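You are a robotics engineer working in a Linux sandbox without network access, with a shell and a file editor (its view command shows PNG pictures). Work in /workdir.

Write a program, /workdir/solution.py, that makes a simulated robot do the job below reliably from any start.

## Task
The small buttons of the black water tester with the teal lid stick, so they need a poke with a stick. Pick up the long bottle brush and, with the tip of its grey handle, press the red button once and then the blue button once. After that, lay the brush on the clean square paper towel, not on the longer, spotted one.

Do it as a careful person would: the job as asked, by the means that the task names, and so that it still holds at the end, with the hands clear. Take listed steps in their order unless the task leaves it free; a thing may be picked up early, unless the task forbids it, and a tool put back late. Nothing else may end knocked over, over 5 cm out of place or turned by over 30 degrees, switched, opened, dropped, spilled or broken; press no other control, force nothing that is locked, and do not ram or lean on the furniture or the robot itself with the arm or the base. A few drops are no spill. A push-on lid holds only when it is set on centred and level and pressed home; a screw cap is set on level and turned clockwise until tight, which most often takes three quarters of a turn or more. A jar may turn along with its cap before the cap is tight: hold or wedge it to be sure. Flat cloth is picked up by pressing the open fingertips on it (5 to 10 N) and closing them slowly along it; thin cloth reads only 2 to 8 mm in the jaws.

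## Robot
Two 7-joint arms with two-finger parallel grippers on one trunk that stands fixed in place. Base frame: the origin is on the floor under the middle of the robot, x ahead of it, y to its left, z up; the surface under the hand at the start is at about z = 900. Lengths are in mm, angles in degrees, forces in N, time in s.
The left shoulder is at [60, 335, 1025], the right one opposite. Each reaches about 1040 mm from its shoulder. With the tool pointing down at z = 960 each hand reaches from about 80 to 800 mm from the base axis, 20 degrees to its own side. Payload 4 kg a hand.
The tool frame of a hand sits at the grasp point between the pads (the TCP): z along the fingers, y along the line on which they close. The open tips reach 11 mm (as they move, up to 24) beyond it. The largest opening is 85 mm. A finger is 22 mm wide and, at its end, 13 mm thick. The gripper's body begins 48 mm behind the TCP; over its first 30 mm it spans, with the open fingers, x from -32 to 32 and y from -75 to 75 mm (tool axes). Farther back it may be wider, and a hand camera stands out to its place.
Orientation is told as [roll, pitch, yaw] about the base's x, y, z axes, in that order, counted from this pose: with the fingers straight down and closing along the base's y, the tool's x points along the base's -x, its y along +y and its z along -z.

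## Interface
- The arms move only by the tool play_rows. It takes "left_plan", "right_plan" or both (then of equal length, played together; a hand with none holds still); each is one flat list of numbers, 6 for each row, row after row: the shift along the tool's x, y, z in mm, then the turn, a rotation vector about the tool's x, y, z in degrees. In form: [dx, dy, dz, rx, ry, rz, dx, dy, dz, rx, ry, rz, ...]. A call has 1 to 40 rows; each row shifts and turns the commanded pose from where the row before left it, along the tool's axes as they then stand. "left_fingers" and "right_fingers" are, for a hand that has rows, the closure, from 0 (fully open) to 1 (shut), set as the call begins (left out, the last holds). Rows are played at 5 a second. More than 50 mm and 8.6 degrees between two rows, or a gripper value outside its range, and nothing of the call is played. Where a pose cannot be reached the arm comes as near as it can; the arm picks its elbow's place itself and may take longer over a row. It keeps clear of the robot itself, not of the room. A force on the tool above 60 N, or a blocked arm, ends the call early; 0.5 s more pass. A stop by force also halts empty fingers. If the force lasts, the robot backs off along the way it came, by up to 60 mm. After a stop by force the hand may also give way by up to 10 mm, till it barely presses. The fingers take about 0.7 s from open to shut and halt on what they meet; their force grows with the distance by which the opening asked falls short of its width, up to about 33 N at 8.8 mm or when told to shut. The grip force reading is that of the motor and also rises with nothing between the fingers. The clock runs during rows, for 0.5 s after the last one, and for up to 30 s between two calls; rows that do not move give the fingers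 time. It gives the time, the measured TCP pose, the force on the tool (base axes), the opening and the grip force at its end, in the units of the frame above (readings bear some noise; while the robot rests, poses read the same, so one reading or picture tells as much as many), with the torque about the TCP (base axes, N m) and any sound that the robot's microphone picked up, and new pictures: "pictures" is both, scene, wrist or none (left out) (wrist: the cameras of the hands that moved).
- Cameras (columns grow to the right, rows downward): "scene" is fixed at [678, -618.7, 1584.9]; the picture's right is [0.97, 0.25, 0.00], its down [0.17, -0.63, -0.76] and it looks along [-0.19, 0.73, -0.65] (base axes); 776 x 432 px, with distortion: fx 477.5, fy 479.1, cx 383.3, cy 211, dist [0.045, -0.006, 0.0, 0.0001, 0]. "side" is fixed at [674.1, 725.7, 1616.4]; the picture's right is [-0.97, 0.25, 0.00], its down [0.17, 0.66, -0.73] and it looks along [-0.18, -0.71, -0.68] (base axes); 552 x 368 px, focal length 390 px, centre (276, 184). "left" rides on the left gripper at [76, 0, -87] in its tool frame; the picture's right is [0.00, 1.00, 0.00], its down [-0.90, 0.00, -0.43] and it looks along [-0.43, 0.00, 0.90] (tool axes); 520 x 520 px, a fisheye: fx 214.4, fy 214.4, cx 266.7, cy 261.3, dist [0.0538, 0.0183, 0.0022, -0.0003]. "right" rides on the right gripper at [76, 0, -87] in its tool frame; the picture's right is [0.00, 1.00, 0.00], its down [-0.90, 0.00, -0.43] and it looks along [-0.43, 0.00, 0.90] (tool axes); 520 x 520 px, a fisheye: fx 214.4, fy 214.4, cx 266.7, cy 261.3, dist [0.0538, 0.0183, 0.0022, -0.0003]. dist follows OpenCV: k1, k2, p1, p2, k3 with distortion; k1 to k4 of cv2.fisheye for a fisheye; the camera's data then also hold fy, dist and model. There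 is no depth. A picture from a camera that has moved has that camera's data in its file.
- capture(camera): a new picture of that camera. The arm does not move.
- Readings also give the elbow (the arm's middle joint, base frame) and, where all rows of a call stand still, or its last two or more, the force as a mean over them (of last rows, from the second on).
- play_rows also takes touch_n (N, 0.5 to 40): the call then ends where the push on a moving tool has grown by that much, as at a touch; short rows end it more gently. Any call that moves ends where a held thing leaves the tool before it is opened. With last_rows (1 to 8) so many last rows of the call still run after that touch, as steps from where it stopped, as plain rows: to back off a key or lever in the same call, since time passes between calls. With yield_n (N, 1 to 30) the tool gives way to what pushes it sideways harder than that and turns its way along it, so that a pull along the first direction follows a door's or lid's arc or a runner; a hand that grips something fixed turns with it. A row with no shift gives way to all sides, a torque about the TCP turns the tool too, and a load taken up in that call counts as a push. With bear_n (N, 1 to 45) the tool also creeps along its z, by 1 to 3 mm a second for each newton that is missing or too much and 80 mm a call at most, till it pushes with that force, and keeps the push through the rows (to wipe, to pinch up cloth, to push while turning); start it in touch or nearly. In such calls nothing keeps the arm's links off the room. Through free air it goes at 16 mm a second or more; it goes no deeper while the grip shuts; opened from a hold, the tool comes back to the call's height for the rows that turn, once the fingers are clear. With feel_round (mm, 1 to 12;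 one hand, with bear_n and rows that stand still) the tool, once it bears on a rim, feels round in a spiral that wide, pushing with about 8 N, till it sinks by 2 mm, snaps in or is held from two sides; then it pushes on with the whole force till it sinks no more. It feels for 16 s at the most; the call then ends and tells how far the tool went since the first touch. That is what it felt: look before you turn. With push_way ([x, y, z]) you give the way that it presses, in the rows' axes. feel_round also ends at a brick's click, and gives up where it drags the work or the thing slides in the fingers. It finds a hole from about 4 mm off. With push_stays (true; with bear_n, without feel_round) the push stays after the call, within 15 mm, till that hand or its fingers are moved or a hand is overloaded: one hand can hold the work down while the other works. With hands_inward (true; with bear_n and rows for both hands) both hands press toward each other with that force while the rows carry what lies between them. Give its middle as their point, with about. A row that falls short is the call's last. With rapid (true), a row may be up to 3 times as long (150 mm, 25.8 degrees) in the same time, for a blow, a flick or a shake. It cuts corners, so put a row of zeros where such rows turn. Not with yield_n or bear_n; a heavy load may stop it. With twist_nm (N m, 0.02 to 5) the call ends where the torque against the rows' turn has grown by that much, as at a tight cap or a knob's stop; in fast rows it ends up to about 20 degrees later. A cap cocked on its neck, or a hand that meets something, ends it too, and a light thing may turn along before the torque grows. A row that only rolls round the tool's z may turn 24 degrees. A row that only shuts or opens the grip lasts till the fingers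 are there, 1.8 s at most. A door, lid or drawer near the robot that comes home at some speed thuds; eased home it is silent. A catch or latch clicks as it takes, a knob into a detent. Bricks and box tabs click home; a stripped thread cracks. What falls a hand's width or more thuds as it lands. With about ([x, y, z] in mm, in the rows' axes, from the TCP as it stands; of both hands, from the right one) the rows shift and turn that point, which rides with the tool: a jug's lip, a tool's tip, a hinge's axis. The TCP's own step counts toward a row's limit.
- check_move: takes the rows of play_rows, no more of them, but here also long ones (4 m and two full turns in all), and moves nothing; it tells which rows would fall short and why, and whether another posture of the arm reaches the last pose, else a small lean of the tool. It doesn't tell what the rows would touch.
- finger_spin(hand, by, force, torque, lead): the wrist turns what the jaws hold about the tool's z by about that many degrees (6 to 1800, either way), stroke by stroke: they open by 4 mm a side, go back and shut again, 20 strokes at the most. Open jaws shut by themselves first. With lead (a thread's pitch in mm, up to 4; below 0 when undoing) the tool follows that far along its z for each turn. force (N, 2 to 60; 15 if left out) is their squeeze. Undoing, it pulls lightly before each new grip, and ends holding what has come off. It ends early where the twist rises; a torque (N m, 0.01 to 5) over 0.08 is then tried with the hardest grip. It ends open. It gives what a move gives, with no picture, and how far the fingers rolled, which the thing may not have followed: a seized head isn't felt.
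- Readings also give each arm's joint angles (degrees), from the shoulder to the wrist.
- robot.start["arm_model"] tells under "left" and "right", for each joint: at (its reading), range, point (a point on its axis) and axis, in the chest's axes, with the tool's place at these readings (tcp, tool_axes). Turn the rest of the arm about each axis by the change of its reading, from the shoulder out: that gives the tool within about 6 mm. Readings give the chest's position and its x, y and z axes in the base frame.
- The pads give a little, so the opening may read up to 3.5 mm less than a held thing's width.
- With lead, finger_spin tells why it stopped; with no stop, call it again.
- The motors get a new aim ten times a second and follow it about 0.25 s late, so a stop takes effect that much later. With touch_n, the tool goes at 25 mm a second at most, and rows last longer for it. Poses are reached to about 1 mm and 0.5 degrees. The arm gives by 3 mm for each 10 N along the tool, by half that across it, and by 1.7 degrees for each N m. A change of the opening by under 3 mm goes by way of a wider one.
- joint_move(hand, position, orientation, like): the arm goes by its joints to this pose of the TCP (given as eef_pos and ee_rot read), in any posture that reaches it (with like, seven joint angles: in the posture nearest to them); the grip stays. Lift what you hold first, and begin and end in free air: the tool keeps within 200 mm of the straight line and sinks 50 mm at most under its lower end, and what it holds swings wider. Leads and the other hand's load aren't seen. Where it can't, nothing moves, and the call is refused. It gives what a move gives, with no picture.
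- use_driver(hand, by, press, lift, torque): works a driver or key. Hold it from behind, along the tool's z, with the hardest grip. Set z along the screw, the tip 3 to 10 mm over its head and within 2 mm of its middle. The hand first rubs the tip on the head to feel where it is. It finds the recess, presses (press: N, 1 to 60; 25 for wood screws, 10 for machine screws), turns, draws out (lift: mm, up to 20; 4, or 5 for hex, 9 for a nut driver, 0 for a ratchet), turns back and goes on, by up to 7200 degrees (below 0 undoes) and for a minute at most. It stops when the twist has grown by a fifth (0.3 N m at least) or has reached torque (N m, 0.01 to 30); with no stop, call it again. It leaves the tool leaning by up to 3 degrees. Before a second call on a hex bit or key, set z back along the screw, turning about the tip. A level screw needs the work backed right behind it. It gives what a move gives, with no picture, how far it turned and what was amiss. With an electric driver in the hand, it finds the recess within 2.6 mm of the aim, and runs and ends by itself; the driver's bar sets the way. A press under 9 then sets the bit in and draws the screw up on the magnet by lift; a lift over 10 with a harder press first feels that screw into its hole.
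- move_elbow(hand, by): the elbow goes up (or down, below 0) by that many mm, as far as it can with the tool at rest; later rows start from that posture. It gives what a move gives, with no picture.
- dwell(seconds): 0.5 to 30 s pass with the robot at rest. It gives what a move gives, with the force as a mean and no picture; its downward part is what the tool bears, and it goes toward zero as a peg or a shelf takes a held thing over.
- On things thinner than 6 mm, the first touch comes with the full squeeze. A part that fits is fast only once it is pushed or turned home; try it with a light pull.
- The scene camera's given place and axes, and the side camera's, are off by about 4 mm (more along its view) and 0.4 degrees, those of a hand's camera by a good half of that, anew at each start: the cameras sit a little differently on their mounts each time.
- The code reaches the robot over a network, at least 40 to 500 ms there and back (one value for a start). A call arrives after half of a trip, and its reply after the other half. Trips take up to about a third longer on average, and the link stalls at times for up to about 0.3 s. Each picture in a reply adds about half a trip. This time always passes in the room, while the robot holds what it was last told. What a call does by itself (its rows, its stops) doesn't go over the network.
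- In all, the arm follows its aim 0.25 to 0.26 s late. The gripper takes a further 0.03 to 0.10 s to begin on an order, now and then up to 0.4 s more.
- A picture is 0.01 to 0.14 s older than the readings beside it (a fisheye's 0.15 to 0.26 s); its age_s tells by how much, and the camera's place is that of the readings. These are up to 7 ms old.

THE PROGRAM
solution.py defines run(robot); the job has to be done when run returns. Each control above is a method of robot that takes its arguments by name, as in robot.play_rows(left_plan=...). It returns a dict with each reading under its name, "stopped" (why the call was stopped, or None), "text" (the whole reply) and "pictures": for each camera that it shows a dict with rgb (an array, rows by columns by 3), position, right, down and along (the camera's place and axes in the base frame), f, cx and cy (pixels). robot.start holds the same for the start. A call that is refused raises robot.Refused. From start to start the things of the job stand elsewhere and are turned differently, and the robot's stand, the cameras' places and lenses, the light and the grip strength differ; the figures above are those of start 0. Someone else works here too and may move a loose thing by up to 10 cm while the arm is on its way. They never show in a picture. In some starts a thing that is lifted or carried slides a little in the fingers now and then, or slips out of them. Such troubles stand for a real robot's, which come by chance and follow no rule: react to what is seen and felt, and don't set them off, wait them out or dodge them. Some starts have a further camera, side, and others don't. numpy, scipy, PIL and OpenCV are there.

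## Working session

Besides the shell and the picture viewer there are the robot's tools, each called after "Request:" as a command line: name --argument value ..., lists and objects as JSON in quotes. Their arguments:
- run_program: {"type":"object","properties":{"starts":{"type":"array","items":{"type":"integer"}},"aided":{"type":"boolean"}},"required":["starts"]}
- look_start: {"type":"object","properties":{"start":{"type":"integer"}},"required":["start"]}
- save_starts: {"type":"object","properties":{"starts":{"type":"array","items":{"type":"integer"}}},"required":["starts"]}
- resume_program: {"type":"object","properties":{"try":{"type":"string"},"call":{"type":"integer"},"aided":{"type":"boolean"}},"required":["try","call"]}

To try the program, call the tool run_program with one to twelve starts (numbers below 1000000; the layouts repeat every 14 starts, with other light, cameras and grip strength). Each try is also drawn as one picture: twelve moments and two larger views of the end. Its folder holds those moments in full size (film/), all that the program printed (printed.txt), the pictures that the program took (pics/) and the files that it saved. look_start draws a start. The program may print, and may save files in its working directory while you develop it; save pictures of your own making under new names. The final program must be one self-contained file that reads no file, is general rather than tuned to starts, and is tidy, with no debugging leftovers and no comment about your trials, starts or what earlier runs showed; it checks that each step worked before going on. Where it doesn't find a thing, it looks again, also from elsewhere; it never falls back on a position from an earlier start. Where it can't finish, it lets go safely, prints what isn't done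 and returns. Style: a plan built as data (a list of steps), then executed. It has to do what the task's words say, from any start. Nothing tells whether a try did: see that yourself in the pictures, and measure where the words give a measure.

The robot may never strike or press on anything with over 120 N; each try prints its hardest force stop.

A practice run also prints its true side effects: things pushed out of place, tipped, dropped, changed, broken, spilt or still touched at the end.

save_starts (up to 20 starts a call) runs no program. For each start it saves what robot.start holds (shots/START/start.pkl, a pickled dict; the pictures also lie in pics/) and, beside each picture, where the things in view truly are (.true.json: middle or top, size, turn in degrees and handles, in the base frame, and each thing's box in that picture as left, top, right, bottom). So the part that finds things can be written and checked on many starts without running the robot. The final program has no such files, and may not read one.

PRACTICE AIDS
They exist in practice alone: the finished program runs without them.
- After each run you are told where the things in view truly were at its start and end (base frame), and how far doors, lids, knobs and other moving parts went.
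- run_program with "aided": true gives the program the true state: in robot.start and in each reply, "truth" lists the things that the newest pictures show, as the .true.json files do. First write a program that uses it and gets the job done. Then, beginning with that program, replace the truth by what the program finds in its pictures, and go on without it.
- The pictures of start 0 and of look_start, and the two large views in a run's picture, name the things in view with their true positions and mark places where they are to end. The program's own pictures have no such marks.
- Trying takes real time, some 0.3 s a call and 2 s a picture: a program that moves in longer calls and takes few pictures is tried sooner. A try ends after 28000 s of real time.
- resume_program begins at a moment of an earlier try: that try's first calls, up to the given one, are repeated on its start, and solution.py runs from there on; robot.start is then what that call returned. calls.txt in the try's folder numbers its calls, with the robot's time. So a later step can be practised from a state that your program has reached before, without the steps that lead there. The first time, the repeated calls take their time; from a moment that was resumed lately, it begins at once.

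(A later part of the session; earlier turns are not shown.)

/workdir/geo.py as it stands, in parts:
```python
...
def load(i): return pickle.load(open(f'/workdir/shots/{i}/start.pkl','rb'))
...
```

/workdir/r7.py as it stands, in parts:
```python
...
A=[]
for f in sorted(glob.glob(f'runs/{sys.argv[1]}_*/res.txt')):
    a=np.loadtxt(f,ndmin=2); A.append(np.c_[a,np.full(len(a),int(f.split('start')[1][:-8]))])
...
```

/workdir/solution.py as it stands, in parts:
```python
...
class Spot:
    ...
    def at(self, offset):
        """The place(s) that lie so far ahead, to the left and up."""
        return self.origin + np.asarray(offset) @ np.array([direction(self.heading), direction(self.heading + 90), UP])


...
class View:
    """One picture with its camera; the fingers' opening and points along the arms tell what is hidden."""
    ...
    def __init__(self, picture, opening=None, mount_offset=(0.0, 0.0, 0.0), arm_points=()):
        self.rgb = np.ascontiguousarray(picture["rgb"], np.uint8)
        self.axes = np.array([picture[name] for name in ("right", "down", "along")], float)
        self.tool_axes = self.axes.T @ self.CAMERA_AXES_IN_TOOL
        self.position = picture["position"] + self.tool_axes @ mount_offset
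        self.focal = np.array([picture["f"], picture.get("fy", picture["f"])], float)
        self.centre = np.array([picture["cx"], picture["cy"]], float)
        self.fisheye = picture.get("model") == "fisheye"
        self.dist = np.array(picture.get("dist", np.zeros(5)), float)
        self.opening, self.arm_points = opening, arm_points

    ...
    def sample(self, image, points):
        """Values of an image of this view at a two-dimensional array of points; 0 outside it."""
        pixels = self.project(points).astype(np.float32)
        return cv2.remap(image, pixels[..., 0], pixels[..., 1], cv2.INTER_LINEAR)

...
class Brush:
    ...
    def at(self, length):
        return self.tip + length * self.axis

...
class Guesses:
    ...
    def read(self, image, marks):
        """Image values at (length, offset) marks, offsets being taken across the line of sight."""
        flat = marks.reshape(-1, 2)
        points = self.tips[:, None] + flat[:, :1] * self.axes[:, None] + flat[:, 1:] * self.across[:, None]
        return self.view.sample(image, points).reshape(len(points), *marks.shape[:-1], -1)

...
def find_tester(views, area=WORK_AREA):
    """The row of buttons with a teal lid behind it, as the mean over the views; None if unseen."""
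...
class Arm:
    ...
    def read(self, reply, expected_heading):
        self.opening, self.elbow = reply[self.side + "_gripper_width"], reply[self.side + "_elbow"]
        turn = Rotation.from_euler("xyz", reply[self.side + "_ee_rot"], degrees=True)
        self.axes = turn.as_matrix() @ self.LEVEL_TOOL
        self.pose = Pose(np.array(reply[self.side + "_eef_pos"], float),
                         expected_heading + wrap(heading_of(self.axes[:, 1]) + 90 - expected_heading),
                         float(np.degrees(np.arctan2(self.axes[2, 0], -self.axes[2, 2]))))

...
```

Request:
run_program --starts '[400,401,402,403,404,405,406,407,408,409,410,411]'

```text
start 400: the program ran to its end; ended at 137 s after 73 calls; force stops 0; side effects: none; picture: runs/056_start400/film.png
truly, at the start (base frame, mm): bottle brush middle [570.0, 185.0, 932.0], turned 11.0 degrees; power button middle [880.0, 105.0, 966.0], slid to -0.0 (shut 0.0, open 3.0); zero button middle [880.0, 148.0, 966.0], slid to -0.0 (shut 0.0, open 3.0); spare paper towel middle [550.0, 400.0, 900.0]; pool thermometer middle [780.0, -58.0, 907.0], turned -70.0 degrees; tablet tub middle [760.0, -188.0, 930.0], turned -90.0 degrees; chlorine tablet middle [760.0, -216.0, 911.0], turned -90.0 degrees; chlorine tablet middle [788.0, -188.0, 911.0], turned -90.0 degrees
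truly, at the end (base frame, mm): bottle brush middle [546.0, 395.0, 933.0], turned -47.0 degrees; power button middle [880.0, 105.0, 966.0], slid to -0.0 (shut 0.0, open 3.0); zero button middle [880.0, 148.0, 966.0], slid to -0.0 (shut 0.0, open 3.0); spare paper towel middle [550.0, 399.0, 900.0]
truly, parts that move: power button slides from 0 (shut) to 3 (open) mm: -0 at the start, -0 to 3 on the way, -0 at the end; zero button slides from 0 (shut) to 3 (open) mm: -0 at the start, -0 to 3 on the way, -0 at the end; read button slides from 0 (shut) to 3 (open) mm: -0 at the start, -0 to -0 on the way, -0 at the end; photometer lid turns from 0 (shut) to 88 (open) degrees: -0 at the start, -0 to -0 on the way, -0 at the end; top right test bench drawer slides from 0 (shut) to 655 (open) mm: 0 at the start, 0 to 0 on the way, 0 at the end; right test bench cupboard door turns from 0 (shut) to 94 (open) degrees: 0 at the start, 0 to 0 on the way, 0 at the end; left test bench cupboard door turns from 0 (shut) to 94 (open) degrees: 0 at the start, 0 to 0 on the way, 0 at the end
Setback: the brush is not where it was seen.
Done: both buttons are pressed and the brush lies on the clean towel.

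start 401: the program ran to its end; ended at 117 s after 60 calls; force stops 0; side effects: none; picture: runs/056_start401/film.png
truly, at the start (base frame, mm): bottle brush middle [469.0, -58.0, 932.0], turned 102.0 degrees; power button middle [780.0, 105.0, 966.0], slid to -0.0 (shut 0.0, open 3.0); zero button middle [780.0, 148.0, 966.0], slid to -0.0 (shut 0.0, open 3.0); spare paper towel middle [450.0, 400.0, 900.0]; chlorine comparator middle [628.0, 504.0, 947.0], turned -96.0 degrees; yellow dropper cap middle [740.0, 390.0, 971.0], turned -85.0 degrees; yellow dropper cap middle [740.0, 460.0, 971.0], turned -82.0 degrees; dpd dye dropper middle [740.0, 390.0, 940.0], turned -85.0 degrees; chlorine tablet middle [589.0, -230.0, 911.0], turned -90.0 degrees; pool thermometer middle [637.0, -100.0, 907.0], turned -70.0 degrees; tablet tub middle [617.0, -230.0, 930.0], turned -90.0 degrees; dpd buffer dropper middle [740.0, 460.0, 940.0], turned -82.0 degrees; red dropper cap middle [740.0, 530.0, 971.0], turned -79.0 degrees; chlorine tablet middle [617.0, -258.0, 911.0], turned -90.0 degrees; chlorine tablet middle [645.0, -230.0, 911.0], turned -90.0 degrees; phenol red dropper middle [740.0, 530.0, 940.0], turned -79.0 degrees
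truly, at the end (base frame, mm): bottle brush middle [451.0, 398.0, 933.0], turned -47.0 degrees; power button middle [780.0, 105.0, 966.0], slid to -0.0 (shut 0.0, open 3.0); zero button middle [780.0, 148.0, 966.0], slid to -0.0 (shut 0.0, open 3.0); spare paper towel middle [450.0, 400.0, 900.0]; chlorine tablet middle [589.0, -230.0, 911.0], turned -90.0 degrees; tablet tub middle [617.0, -230.0, 930.0], turned -90.0 degrees; chlorine tablet middle [617.0, -202.0, 911.0], turned -90.0 degrees; chlorine tablet middle [617.0, -258.0, 911.0], turned -90.0 degrees; chlorine tablet middle [645.0, -230.0, 911.0], turned -90.0 degrees; pool thermometer middle [637.0, -100.0, 907.0], turned -70.0 degrees; spare sample bottle cap middle [757.0, -220.0, 1023.0], turned -84.0 degrees; spare sample bottle middle [757.0, -220.0, 964.0], turned -84.0 degrees
truly, parts that move: power button slides from 0 (shut) to 3 (open) mm: -0 at the start, -0 to 3 on the way, -0 at the end; zero button slides from 0 (shut) to 3 (open) mm: -0 at the start, -0 to 3 on the way, -0 at the end; top right test bench drawer slides from 0 (shut) to 655 (open) mm: 0 at the start, 0 to 0 on the way, 0 at the end; read button slides from 0 (shut) to 3 (open) mm: -0 at the start, -0 to -0 on the way, -0 at the end; second right test bench drawer slides from 0 (shut) to 655 (open) mm: 0 at the start, 0 to 0 on the way, 0 at the end; photometer lid turns from 0 (shut) to 88 (open) degrees: -0 at the start, -0 to -0 on the way, -0 at the end; left test bench cupboard door turns from 0 (shut) to 94 (open) degrees: 0 at the start, 0 to 0 on the way, 0 at the end
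Done: both buttons are pressed and the brush lies on the clean towel.

start 402: the program ran to its end; ended at 176 s after 79 calls; force stops 0; side effects: none; picture: runs/056_start402/film.png
truly, at the start (base frame, mm): bottle brush middle [410.0, 12.0, 932.0], turned -84.0 degrees; power button middle [780.0, 55.0, 966.0], slid to -0.0 (shut 0.0, open 3.0); zero button middle [780.0, 98.0, 966.0], slid to -0.0 (shut 0.0, open 3.0); spare paper towel middle [450.0, 350.0, 900.0]; chlorine tablet middle [695.0, -280.0, 911.0], turned -90.0 degrees; pool thermometer middle [743.0, -150.0, 907.0], turned -70.0 degrees; tablet tub middle [723.0, -280.0, 930.0], turned -90.0 degrees; chlorine comparator middle [628.0, 454.0, 947.0], turned -96.0 degrees; read button middle [780.0, 5.0, 966.0], slid to -0.0 (shut 0.0, open 3.0); chlorine tablet middle [723.0, -308.0, 911.0], turned -90.0 degrees; yellow dropper cap middle [740.0, 340.0, 971.0], turned -85.0 degrees; chlorine tablet middle [751.0, -280.0, 911.0], turned -90.0 degrees; top right test bench drawer middle [651.0, -163.0, 769.0], slid to 0.0 (shut 0.0, open 655.0); dpd dye dropper middle [740.0, 340.0, 940.0], turned -85.0 degrees; yellow dropper cap middle [740.0, 410.0, 971.0], turned -82.0 degrees
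truly, at the end (base frame, mm): bottle brush middle [453.0, 355.0, 933.0], turned -46.0 degrees; power button middle [780.0, 55.0, 966.0], slid to -0.0 (shut 0.0, open 3.0); zero button middle [780.0, 98.0, 966.0], slid to -0.0 (shut 0.0, open 3.0); spare paper towel middle [451.0, 349.0, 900.0]; chlorine tablet middle [695.0, -280.0, 911.0], turned -90.0 degrees; chlorine comparator middle [628.0, 454.0, 947.0], turned -96.0 degrees; tablet tub middle [723.0, -280.0, 930.0], turned -90.0 degrees; chlorine tablet middle [723.0, -252.0, 911.0], turned -90.0 degrees; yellow dropper cap middle [740.0, 340.0, 971.0], turned -85.0 degrees
truly, parts that move: power button slides from 0 (shut) to 3 (open) mm: -0 at the start, -0 to 3 on the way, -0 at the end; zero button slides from 0 (shut) to 3 (open) mm: -0 at the start, -0 to 3 on the way, -0 at the end; read button slides from 0 (shut) to 3 (open) mm: -0 at the start, -0 to -0 on the way, -0 at the end; top right test bench drawer slides from 0 (shut) to 655 (open) mm: 0 at the start, 0 to 0 on the way, 0 at the end; photometer lid turns from 0 (shut) to 88 (open) degrees: -0 at the start, -0 to -0 on the way, -0 at the end; left test bench cupboard door turns from 0 (shut) to 94 (open) degrees: 0 at the start, 0 to 0 on the way, 0 at the end
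Setback: the brush slipped out of the fingers.
Done: both buttons are pressed and the brush lies on the clean towel.

start 403: the program ran to its end; ended at 122 s after 61 calls; force stops 0; side effects: none; picture: runs/056_start403/film.png
truly, at the start (base frame, mm): bottle brush middle [518.0, -93.0, 932.0], turned -162.0 degrees; power button middle [830.0, 55.0, 966.0], slid to -0.0 (shut 0.0, open 3.0); zero button middle [830.0, 98.0, 966.0], slid to -0.0 (shut 0.0, open 3.0); spare paper towel middle [500.0, 350.0, 900.0]
truly, at the end (base frame, mm): bottle brush middle [502.0, 355.0, 933.0], turned -47.0 degrees; power button middle [830.0, 55.0, 966.0], slid to -0.0 (shut 0.0, open 3.0); zero button middle [830.0, 98.0, 966.0], slid to -0.0 (shut 0.0, open 3.0); spare paper towel middle [500.0, 347.0, 900.0]
truly, parts that move: power button slides from 0 (shut) to 3 (open) mm: -0 at the start, -0 to 3 on the way, -0 at the end; zero button slides from 0 (shut) to 3 (open) mm: -0 at the start, -0 to 3 on the way, -0 at the end; read button slides from 0 (shut) to 3 (open) mm: -0 at the start, -0 to -0 on the way, -0 at the end; photometer lid turns from 0 (shut) to 88 (open) degrees: -0 at the start, -0 to -0 on the way, -0 at the end; left test bench cupboard door turns from 0 (shut) to 94 (open) degrees: 0 at the start, 0 to 0 on the way, 0 at the end
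Done: both buttons are pressed and the brush lies on the clean towel.

start 404: the program ran to its end; ended at 164 s after 79 calls; force stops 0; side effects: none; picture: runs/056_start404/film.png
truly, at the start (base frame, mm): bottle brush middle [652.0, 56.0, 932.0], turned -7.0 degrees; power button middle [880.0, 55.0, 966.0], slid to -0.0 (shut 0.0, open 3.0); zero button middle [880.0, 98.0, 966.0], slid to -0.0 (shut 0.0, open 3.0); spare paper towel middle [550.0, 350.0, 900.0]; pool thermometer middle [713.0, -150.0, 907.0], turned -70.0 degrees
truly, at the end (base frame, mm): bottle brush middle [554.0, 353.0, 933.0], turned -46.0 degrees; power button middle [880.0, 55.0, 966.0], slid to -0.0 (shut 0.0, open 3.0); zero button middle [880.0, 98.0, 966.0], slid to -0.0 (shut 0.0, open 3.0); spare paper towel middle [551.0, 349.0, 900.0]; chlorine tablet middle [665.0, -280.0, 911.0], turned -90.0 degrees; tablet tub middle [693.0, -280.0, 930.0], turned -90.0 degrees; chlorine tablet middle [693.0, -252.0, 911.0], turned -90.0 degrees; chlorine tablet middle [693.0, -308.0, 911.0], turned -90.0 degrees; pool thermometer middle [713.0, -150.0, 907.0], turned -70.0 degrees; chlorine tablet middle [721.0, -280.0, 911.0], turned -90.0 degrees
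truly, parts that move: power button slides from 0 (shut) to 3 (open) mm: -0 at the start, -0 to 3 on the way, -0 at the end; zero button slides from 0 (shut) to 3 (open) mm: -0 at the start, -0 to 3 on the way, -0 at the end; read button slides from 0 (shut) to 3 (open) mm: -0 at the start, -0 to -0 on the way, -0 at the end; photometer lid turns from 0 (shut) to 88 (open) degrees: -0 at the start, -0 to -0 on the way, -0 at the end; top right test bench drawer slides from 0 (shut) to 655 (open) mm: 0 at the start, 0 to 0 on the way, 0 at the end; left test bench cupboard door turns from 0 (shut) to 94 (open) degrees: 0 at the start, 0 to 0 on the way, 0 at the end
Setback: the brush slipped out of the fingers.
Done: both buttons are pressed and the brush lies on the clean towel.

start 405: the program ran to its end; ended at 117 s after 65 calls; force stops 0; side effects: none; picture: runs/056_start405/film.png
truly, at the start (base frame, mm): bottle brush middle [583.0, -4.0, 932.0], turned -168.0 degrees; power button middle [830.0, 105.0, 966.0], slid to -0.0 (shut 0.0, open 3.0); zero button middle [830.0, 148.0, 966.0], slid to -0.0 (shut 0.0, open 3.0); spare paper towel middle [500.0, 400.0, 900.0]; pool thermometer middle [730.0, -138.0, 907.0], turned -70.0 degrees; chlorine comparator middle [678.0, 504.0, 947.0], turned -96.0 degrees
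truly, at the end (base frame, mm): bottle brush middle [501.0, 397.0, 933.0], turned -47.0 degrees; power button middle [830.0, 105.0, 966.0], slid to -0.0 (shut 0.0, open 3.0); zero button middle [830.0, 148.0, 966.0], slid to -0.0 (shut 0.0, open 3.0); spare paper towel middle [500.0, 400.0, 900.0]; tablet tub middle [710.0, -268.0, 930.0], turned -90.0 degrees; chlorine tablet middle [710.0, -240.0, 911.0], turned -90.0 degrees; chlorine tablet middle [710.0, -296.0, 911.0], turned -90.0 degrees
truly, parts that move: power button slides from 0 (shut) to 3 (open) mm: -0 at the start, -0 to 3 on the way, -0 at the end; zero button slides from 0 (shut) to 3 (open) mm: -0 at the start, -0 to 3 on the way, -0 at the end; read button slides from 0 (shut) to 3 (open) mm: -0 at the start, -0 to -0 on the way, -0 at the end; top right test bench drawer slides from 0 (shut) to 655 (open) mm: 0 at the start, 0 to 0 on the way, 0 at the end; photometer lid turns from 0 (shut) to 88 (open) degrees: -0 at the start, -0 to -0 on the way, -0 at the end; second right test bench drawer slides from 0 (shut) to 655 (open) mm: 0 at the start, 0 to 0 on the way, 0 at the end; left test bench cupboard door turns from 0 (shut) to 94 (open) degrees: 0 at the start, 0 to 0 on the way, 0 at the end
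Done: both buttons are pressed and the brush lies on the clean towel.

start 406: the program ran to its end; ended at 131 s after 62 calls; force stops 0; side effects: none; picture: runs/056_start406/film.png
truly, at the start (base frame, mm): bottle brush middle [493.0, -115.0, 932.0], turned 119.0 degrees; power button middle [830.0, 105.0, 966.0], slid to -0.0 (shut 0.0, open 3.0); zero button middle [830.0, 148.0, 966.0], slid to -0.0 (shut 0.0, open 3.0); spare paper towel middle [500.0, 400.0, 900.0]
truly, at the end (base frame, mm): bottle brush middle [502.0, 402.0, 933.0], turned -47.0 degrees; power button middle [830.0, 105.0, 966.0], slid to -0.0 (shut 0.0, open 3.0); zero button middle [830.0, 148.0, 966.0], slid to -0.0 (shut 0.0, open 3.0); spare paper towel middle [500.0, 400.0, 900.0]; tablet tub middle [710.0, -286.0, 930.0], turned -90.0 degrees; chlorine tablet middle [710.0, -258.0, 911.0], turned -90.0 degrees; chlorine tablet middle [710.0, -314.0, 911.0], turned -90.0 degrees; pool thermometer middle [730.0, -156.0, 907.0], turned -70.0 degrees
truly, parts that move: power button slides from 0 (shut) to 3 (open) mm: -0 at the start, -0 to 3 on the way, -0 at the end; zero button slides from 0 (shut) to 3 (open) mm: -0 at the start, -0 to 3 on the way, -0 at the end; read button slides from 0 (shut) to 3 (open) mm: -0 at the start, -0 to -0 on the way, -0 at the end; photometer lid turns from 0 (shut) to 88 (open) degrees: -0 at the start, -0 to -0 on the way, -0 at the end; left test bench cupboard door turns from 0 (shut) to 94 (open) degrees: 0 at the start, 0 to 0 on the way, 0 at the end
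Done: both buttons are pressed and the brush lies on the clean towel.

start 407: the program ran to its end; ended at 119 s after 59 calls; force stops 0; side effects: none; picture: runs/056_start407/film.png
truly, at the start (base frame, mm): bottle brush middle [490.0, 163.0, 932.0], turned 175.0 degrees; power button middle [830.0, 105.0, 966.0], slid to -0.0 (shut 0.0, open 3.0); zero button middle [830.0, 148.0, 966.0], slid to -0.0 (shut 0.0, open 3.0); spare paper towel middle [500.0, 400.0, 900.0]; chlorine tablet middle [745.0, -230.0, 911.0], turned -90.0 degrees; pool thermometer middle [793.0, -100.0, 907.0], turned -70.0 degrees; chlorine tablet middle [773.0, -202.0, 911.0], turned -90.0 degrees; read button middle [830.0, 55.0, 966.0], slid to -0.0 (shut 0.0, open 3.0); tablet tub middle [773.0, -230.0, 930.0], turned -90.0 degrees
truly, at the end (base frame, mm): bottle brush middle [504.0, 400.0, 933.0], turned -46.0 degrees; power button middle [830.0, 105.0, 966.0], slid to -0.0 (shut 0.0, open 3.0); zero button middle [830.0, 148.0, 966.0], slid to -0.0 (shut 0.0, open 3.0); spare paper towel middle [499.0, 400.0, 900.0]
truly, parts that move: power button slides from 0 (shut) to 3 (open) mm: -0 at the start, -0 to 3 on the way, -0 at the end; zero button slides from 0 (shut) to 3 (open) mm: -0 at the start, -0 to 3 on the way, -0 at the end; read button slides from 0 (shut) to 3 (open) mm: -0 at the start, -0 to -0 on the way, -0 at the end; photometer lid turns from 0 (shut) to 88 (open) degrees: -0 at the start, -0 to -0 on the way, -0 at the end; top right test bench drawer slides from 0 (shut) to 655 (open) mm: 0 at the start, 0 to 0 on the way, 0 at the end; left test bench cupboard door turns from 0 (shut) to 94 (open) degrees: 0 at the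 start, 0 to 0 on the way, 0 at the end
Done: both buttons are pressed and the brush lies on the clean towel.

start 408: the program ran to its end; ended at 109 s after 60 calls; force stops 0; side effects: none; picture: runs/056_start408/film.png
truly, at the start (base frame, mm): bottle brush middle [568.0, -117.0, 932.0], turned 83.0 degrees; power button middle [880.0, 55.0, 966.0], slid to -0.0 (shut 0.0, open 3.0); zero button middle [880.0, 98.0, 966.0], slid to -0.0 (shut 0.0, open 3.0); spare paper towel middle [550.0, 350.0, 900.0]
truly, at the end (base frame, mm): bottle brush middle [543.0, 344.0, 930.0], turned -43.0 degrees; power button middle [880.0, 55.0, 966.0], slid to -0.0 (shut 0.0, open 3.0); zero button middle [880.0, 98.0, 966.0], slid to -0.0 (shut 0.0, open 3.0); spare paper towel middle [550.0, 350.0, 900.0]
truly, parts that move: power button slides from 0 (shut) to 3 (open) mm: -0 at the start, -0 to 3 on the way, -0 at the end; zero button slides from 0 (shut) to 3 (open) mm: -0 at the start, -0 to 3 on the way, -0 at the end; top right test bench drawer slides from 0 (shut) to 655 (open) mm: 0 at the start, 0 to 0 on the way, 0 at the end; read button slides from 0 (shut) to 3 (open) mm: -0 at the start, -0 to -0 on the way, -0 at the end; second right test bench drawer slides from 0 (shut) to 655 (open) mm: 0 at the start, 0 to 0 on the way, 0 at the end; photometer lid turns from 0 (shut) to 88 (open) degrees: -0 at the start, -0 to -0 on the way, -0 at the end; left test bench cupboard door turns from 0 (shut) to 94 (open) degrees: 0 at the start, 0 to 0 on the way, 0 at the end
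Done: both buttons are pressed and the brush lies on the clean towel.

start 409: the program ran to its end; ended at 104 s after 60 calls; force stops 0; side effects: none; picture: runs/056_start409/film.png
truly, at the start (base frame, mm): bottle brush middle [589.0, 140.0, 932.0], turned -159.0 degrees; power button middle [830.0, 55.0, 966.0], slid to -0.0 (shut 0.0, open 3.0); zero button middle [830.0, 98.0, 966.0], slid to -0.0 (shut 0.0, open 3.0); spare paper towel middle [500.0, 350.0, 900.0]; chlorine comparator middle [678.0, 454.0, 947.0], turned -96.0 degrees
truly, at the end (base frame, mm): bottle brush middle [505.0, 357.0, 933.0], turned -48.0 degrees; power button middle [830.0, 55.0, 966.0], slid to -0.0 (shut 0.0, open 3.0); zero button middle [830.0, 98.0, 966.0], slid to -0.0 (shut 0.0, open 3.0); spare paper towel middle [501.0, 349.0, 900.0]; chlorine tablet middle [710.0, -313.0, 911.0], turned -90.0 degrees; tablet tub middle [710.0, -341.0, 930.0], turned -90.0 degrees; pool thermometer middle [730.0, -211.0, 907.0], turned -70.0 degrees
truly, parts that move: power button slides from 0 (shut) to 3 (open) mm: -0 at the start, -0 to 3 on the way, -0 at the end; zero button slides from 0 (shut) to 3 (open) mm: -0 at the start, -0 to 3 on the way, -0 at the end; read button slides from 0 (shut) to 3 (open) mm: -0 at the start, -0 to -0 on the way, -0 at the end; photometer lid turns from 0 (shut) to 88 (open) degrees: -0 at the start, -0 to -0 on the way, -0 at the end; left test bench cupboard door turns from 0 (shut) to 94 (open) degrees: 0 at the start, 0 to 0 on the way, 0 at the end
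Done: both buttons are pressed and the brush lies on the clean towel.

start 410: the program ran to its end; ended at 166 s after 78 calls; force stops 0; side effects: none; picture: runs/056_start410/film.png
truly, at the start (base frame, mm): bottle brush middle [485.0, -58.0, 932.0], turned 115.0 degrees; power button middle [780.0, 155.0, 966.0], slid to -0.0 (shut 0.0, open 3.0); zero button middle [780.0, 198.0, 966.0], slid to -0.0 (shut 0.0, open 3.0); spare paper towel middle [450.0, 450.0, 900.0]; chlorine comparator middle [628.0, 554.0, 947.0], turned -96.0 degrees; chlorine tablet middle [697.0, -180.0, 911.0], turned -90.0 degrees
truly, at the end (base frame, mm): bottle brush middle [452.0, 452.0, 933.0], turned -47.0 degrees; power button middle [780.0, 155.0, 966.0], slid to -0.0 (shut 0.0, open 3.0); zero button middle [780.0, 198.0, 966.0], slid to -0.0 (shut 0.0, open 3.0); spare paper towel middle [451.0, 449.0, 900.0]; chlorine tablet middle [697.0, -180.0, 911.0], turned -90.0 degrees; tablet tub middle [725.0, -180.0, 930.0], turned -90.0 degrees; chlorine tablet middle [725.0, -208.0, 911.0], turned -90.0 degrees; chlorine tablet middle [725.0, -152.0, 911.0], turned -90.0 degrees
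truly, parts that move: power button slides from 0 (shut) to 3 (open) mm: -0 at the start, -0 to 3 on the way, -0 at the end; zero button slides from 0 (shut) to 3 (open) mm: -0 at the start, -0 to 3 on the way, -0 at the end; read button slides from 0 (shut) to 3 (open) mm: -0 at the start, -0 to -0 on the way, -0 at the end; photometer lid turns from 0 (shut) to 88 (open) degrees: -0 at the start, -0 to -0 on the way, -0 at the end; left test bench cupboard door turns from 0 (shut) to 94 (open) degrees: 0 at the start, 0 to 0 on the way, 0 at the end
Setback: the brush is not where it was seen.
Done: both buttons are pressed and the brush lies on the clean towel.

start 411: the program ran to its end; ended at 135 s after 57 calls; force stops 0; side effects: none; picture: runs/056_start411/film.png
truly, at the start (base frame, mm): bottle brush middle [455.0, 165.0, 932.0], turned 28.0 degrees; power button middle [780.0, 155.0, 966.0], slid to -0.0 (shut 0.0, open 3.0); zero button middle [780.0, 198.0, 966.0], slid to -0.0 (shut 0.0, open 3.0); spare paper towel middle [450.0, 450.0, 900.0]; tablet tub middle [660.0, -134.0, 930.0], turned -90.0 degrees; chlorine comparator middle [628.0, 554.0, 947.0], turned -96.0 degrees; chlorine tablet middle [660.0, -162.0, 911.0], turned -90.0 degrees; pool thermometer middle [680.0, -4.0, 907.0], turned -70.0 degrees
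truly, at the end (base frame, mm): bottle brush middle [443.0, 440.0, 931.0], turned -45.0 degrees; power button middle [780.0, 155.0, 966.0], slid to -0.0 (shut 0.0, open 3.0); zero button middle [780.0, 198.0, 966.0], slid to -0.0 (shut 0.0, open 3.0); spare paper towel middle [450.0, 450.0, 900.0]; chlorine tablet middle [632.0, -134.0, 911.0], turned -90.0 degrees; tablet tub middle [660.0, -134.0, 930.0], turned -90.0 degrees; chlorine tablet middle [660.0, -162.0, 911.0], turned -90.0 degrees; chlorine tablet middle [660.0, -106.0, 911.0], turned -90.0 degrees; chlorine tablet middle [688.0, -134.0, 911.0], turned -90.0 degrees
truly, parts that move: power button slides from 0 (shut) to 3 (open) mm: -0 at the start, -0 to 3 on the way, -0 at the end; zero button slides from 0 (shut) to 3 (open) mm: -0 at the start, -0 to 3 on the way, -0 at the end; read button slides from 0 (shut) to 3 (open) mm: -0 at the start, -0 to -0 on the way, -0 at the end; photometer lid turns from 0 (shut) to 88 (open) degrees: -0 at the start, -0 to -0 on the way, -0 at the end; left test bench cupboard door turns from 0 (shut) to 94 (open) degrees: 0 at the start, 0 to 0 on the way, 0 at the end
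Done: both buttons are pressed and the brush lies on the clean towel.
```

View /workdir/runs/056_start402/film.png

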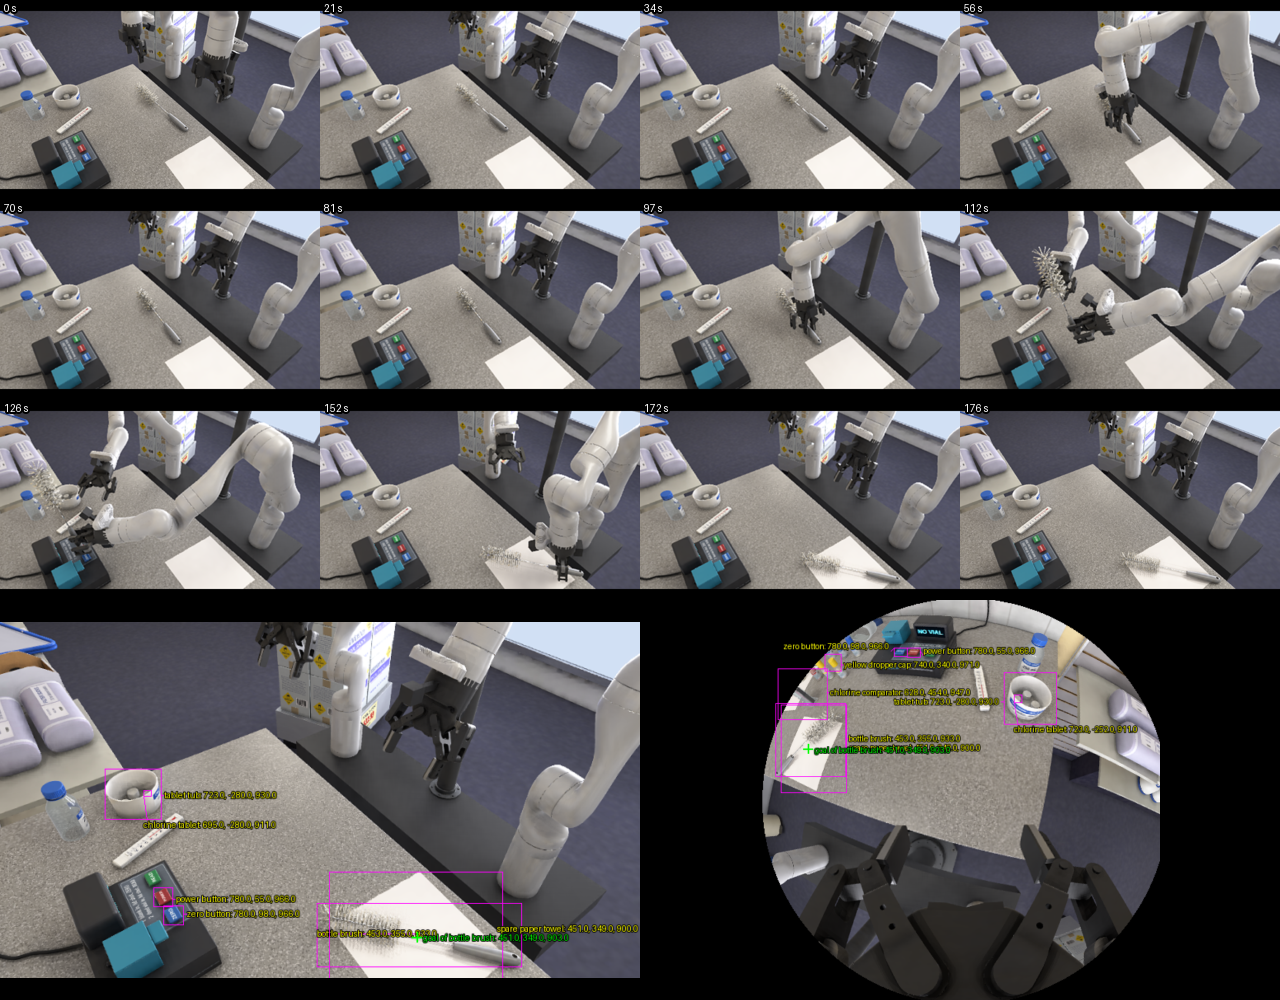

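View /workdir/runs/056_start404/film.png

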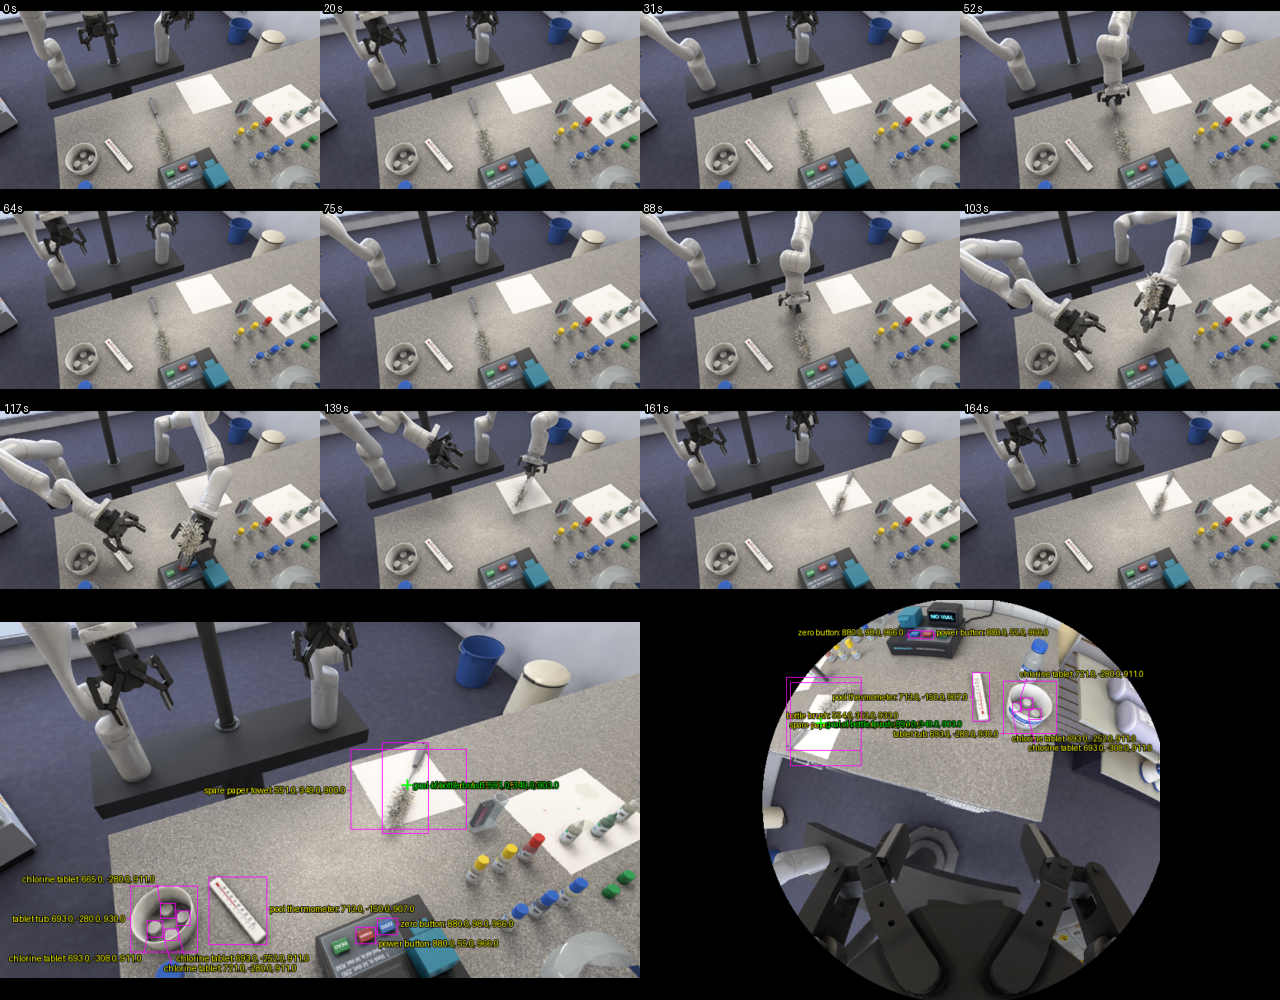

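```bash
cd /workdir && ls runs/056_start402 runs/056_start402/pics runs/056_start402/film; cat runs/056_start402/calls.txt | tr '\n' ';'
```

```text
runs/056_start402:
calls.txt
film
film.png
pics
printed.txt
solution.py

runs/056_start402/film:
00_0s.png
01_21s.png
02_34s.png
03_56s.png
04_70s.png
05_81s.png
06_97s.png
07_112s.png
08_126s.png
09_152s.png
10_172s.png
11_176s.png

runs/056_start402/pics:
000_left.json
000_left.png
000_right.json
000_right.png
000_scene.json
000_scene.png
000_side.json
000_side.png
007_left.json
007_left.png
008_right.json
008_right.png
009_scene.json
009_scene.png
010_side.json
010_side.png
015_left.json
015_left.png
018_left.json
018_left.png
020_left.json
020_left.png
035_left.json
035_left.png
036_right.json
036_right.png
037_scene.json
037_scene.png
038_side.json
038_side.png
043_left.json
043_left.png
046_left.json
046_left.png
048_left.json
048_left.png
056_right.json
056_right.png
060_right.json
060_right.png
064_right.json
064_right.png
066_right.json
066_right.png
070_right.json
070_right.png
072_right.json
072_right.png
076_right.json
076_right.png
079_right.json
079_right.png
084_right.json
084_right.png
096_left.json
096_left.png
097_right.json
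097_right.png
098_scene.json
098_scene.png
099_side.json
099_side.png
1 8.8 s joint_move;2 10.3 s play_rows;3 21.0 s joint_move;4 22.3 s play_rows;5 22.8 s capture;6 23.6 s capture;7 24.3 s capture;8 25.0 s capture;9 33.2 s play_rows;10 33.7 s check_move;11 37.5 s play_rows;12 38.0 s capture;13 40.6 s play_rows;14 41.1 s capture;15 44.9 s play_rows;16 45.4 s capture;17 48.8 s play_rows;18 50.5 s play_rows;19 53.0 s play_rows;20 55.4 s play_rows;21 57.5 s play_rows;22 58.9 s play_rows;23 63.8 s joint_move;24 65.2 s play_rows;25 69.5 s joint_move;26 70.8 s play_rows;27 71.3 s capture;28 72.0 s capture;29 72.7 s capture;30 73.4 s capture;31 80.5 s play_rows;32 80.9 s check_move;33 85.1 s play_rows;34 85.6 s capture;35 88.2 s play_rows;36 88.7 s capture;37 92.5 s play_rows;38 93.0 s capture;39 96.2 s play_rows;40 98.0 s play_rows;41 101.1 s play_rows;42 104.4 s play_rows;43 108.3 s play_rows;44 108.9 s capture;45 111.6 s play_rows;46 114.1 s play_rows;47 114.6 s capture;48 118.0 s move_elbow;49 119.7 s play_rows;50 120.2 s capture;51 122.6 s play_rows;52 123.1 s capture;53 125.7 s play_rows;54 127.3 s play_rows;55 127.7 s capture;56 129.6 s play_rows;57 130.1 s capture;58 132.4 s move_elbow;59 134.0 s play_rows;60 134.5 s capture;61 137.3 s play_rows;62 138.9 s play_rows;63 139.4 s capture;64 142.5 s play_rows;65 145.4 s play_rows;66 149.1 s play_rows;67 149.6 s capture;68 151.9 s play_rows;69 156.1 s play_rows;70 158.3 s play_rows;71 161.1 s play_rows;72 165.2 s joint_move;73 166.6 s play_rows;74 171.9 s joint_move;75 173.3 s play_rows;76 173.8 s capture;77 174.6 s capture;78 175.3 s capture;79 176.0 s capture;
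```

```bash
cd /workdir && cat runs/056_start402/pics/060_right.json | head -c 700; cat > sheet_disp.py <<'E'
import sys,glob,json,re
exec(open('solution.py').read())
rows=[]
for d in sorted(glob.glob(f'runs/{sys.argv[1]}_*')):
    tiles=[]; T=None
    for f in sorted(glob.glob(d+'/pics/*_right.json')):
        j=json.load(open(f)); j=j.get('camera',j) if isinstance(j.get('camera'),dict) else j
        if not 1080<j['position'][2]<1200 or j['position'][0]<520: continue
        j['rgb']=cv2.imread(f[:-4]+'png')[...,::-1]
        v=View(j,85.)
        T=T or find_tester([v])
        if T is None: continue
        a,h=np.meshgrid(np.arange(30.,-75.,-1),np.arange(38.,-6.,-1))
        tiles.append(v.sample(v.rgb,T.at(np.dstack([np.full_like(a,78.),a,h]))))
    tiles=tiles[:13]; tiles+= [np.zeros((44,105,3),np.uint8)]*(13-len(tiles))
    lab=np.zeros((44,60,3),np.uint8); cv2.putText(lab,d.split('start')[1],(2,28),0,.7,(255,255,255),2)
    rows.append(np.hstack([lab]+tiles))
cv2.imwrite(f'displays_{sys.argv[1]}.png',np.vstack(rows)[...,::-1])
E
python sheet_disp.py 056
```

```text
{"position": [619.5, -114.5, 1152.5], "right": [0.6533, -0.7571, 0.0001], "down": [-0.5086, -0.4389, -0.7408], "along": [0.5609, 0.4838, -0.6718], "f": 214.4, "cx": 266.7, "cy": 261.3, "fy": 214.4, "dist": [0.0538, 0.0183, 0.0022, -0.0003], "model": "fisheye", "age_s": 0.198}
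```

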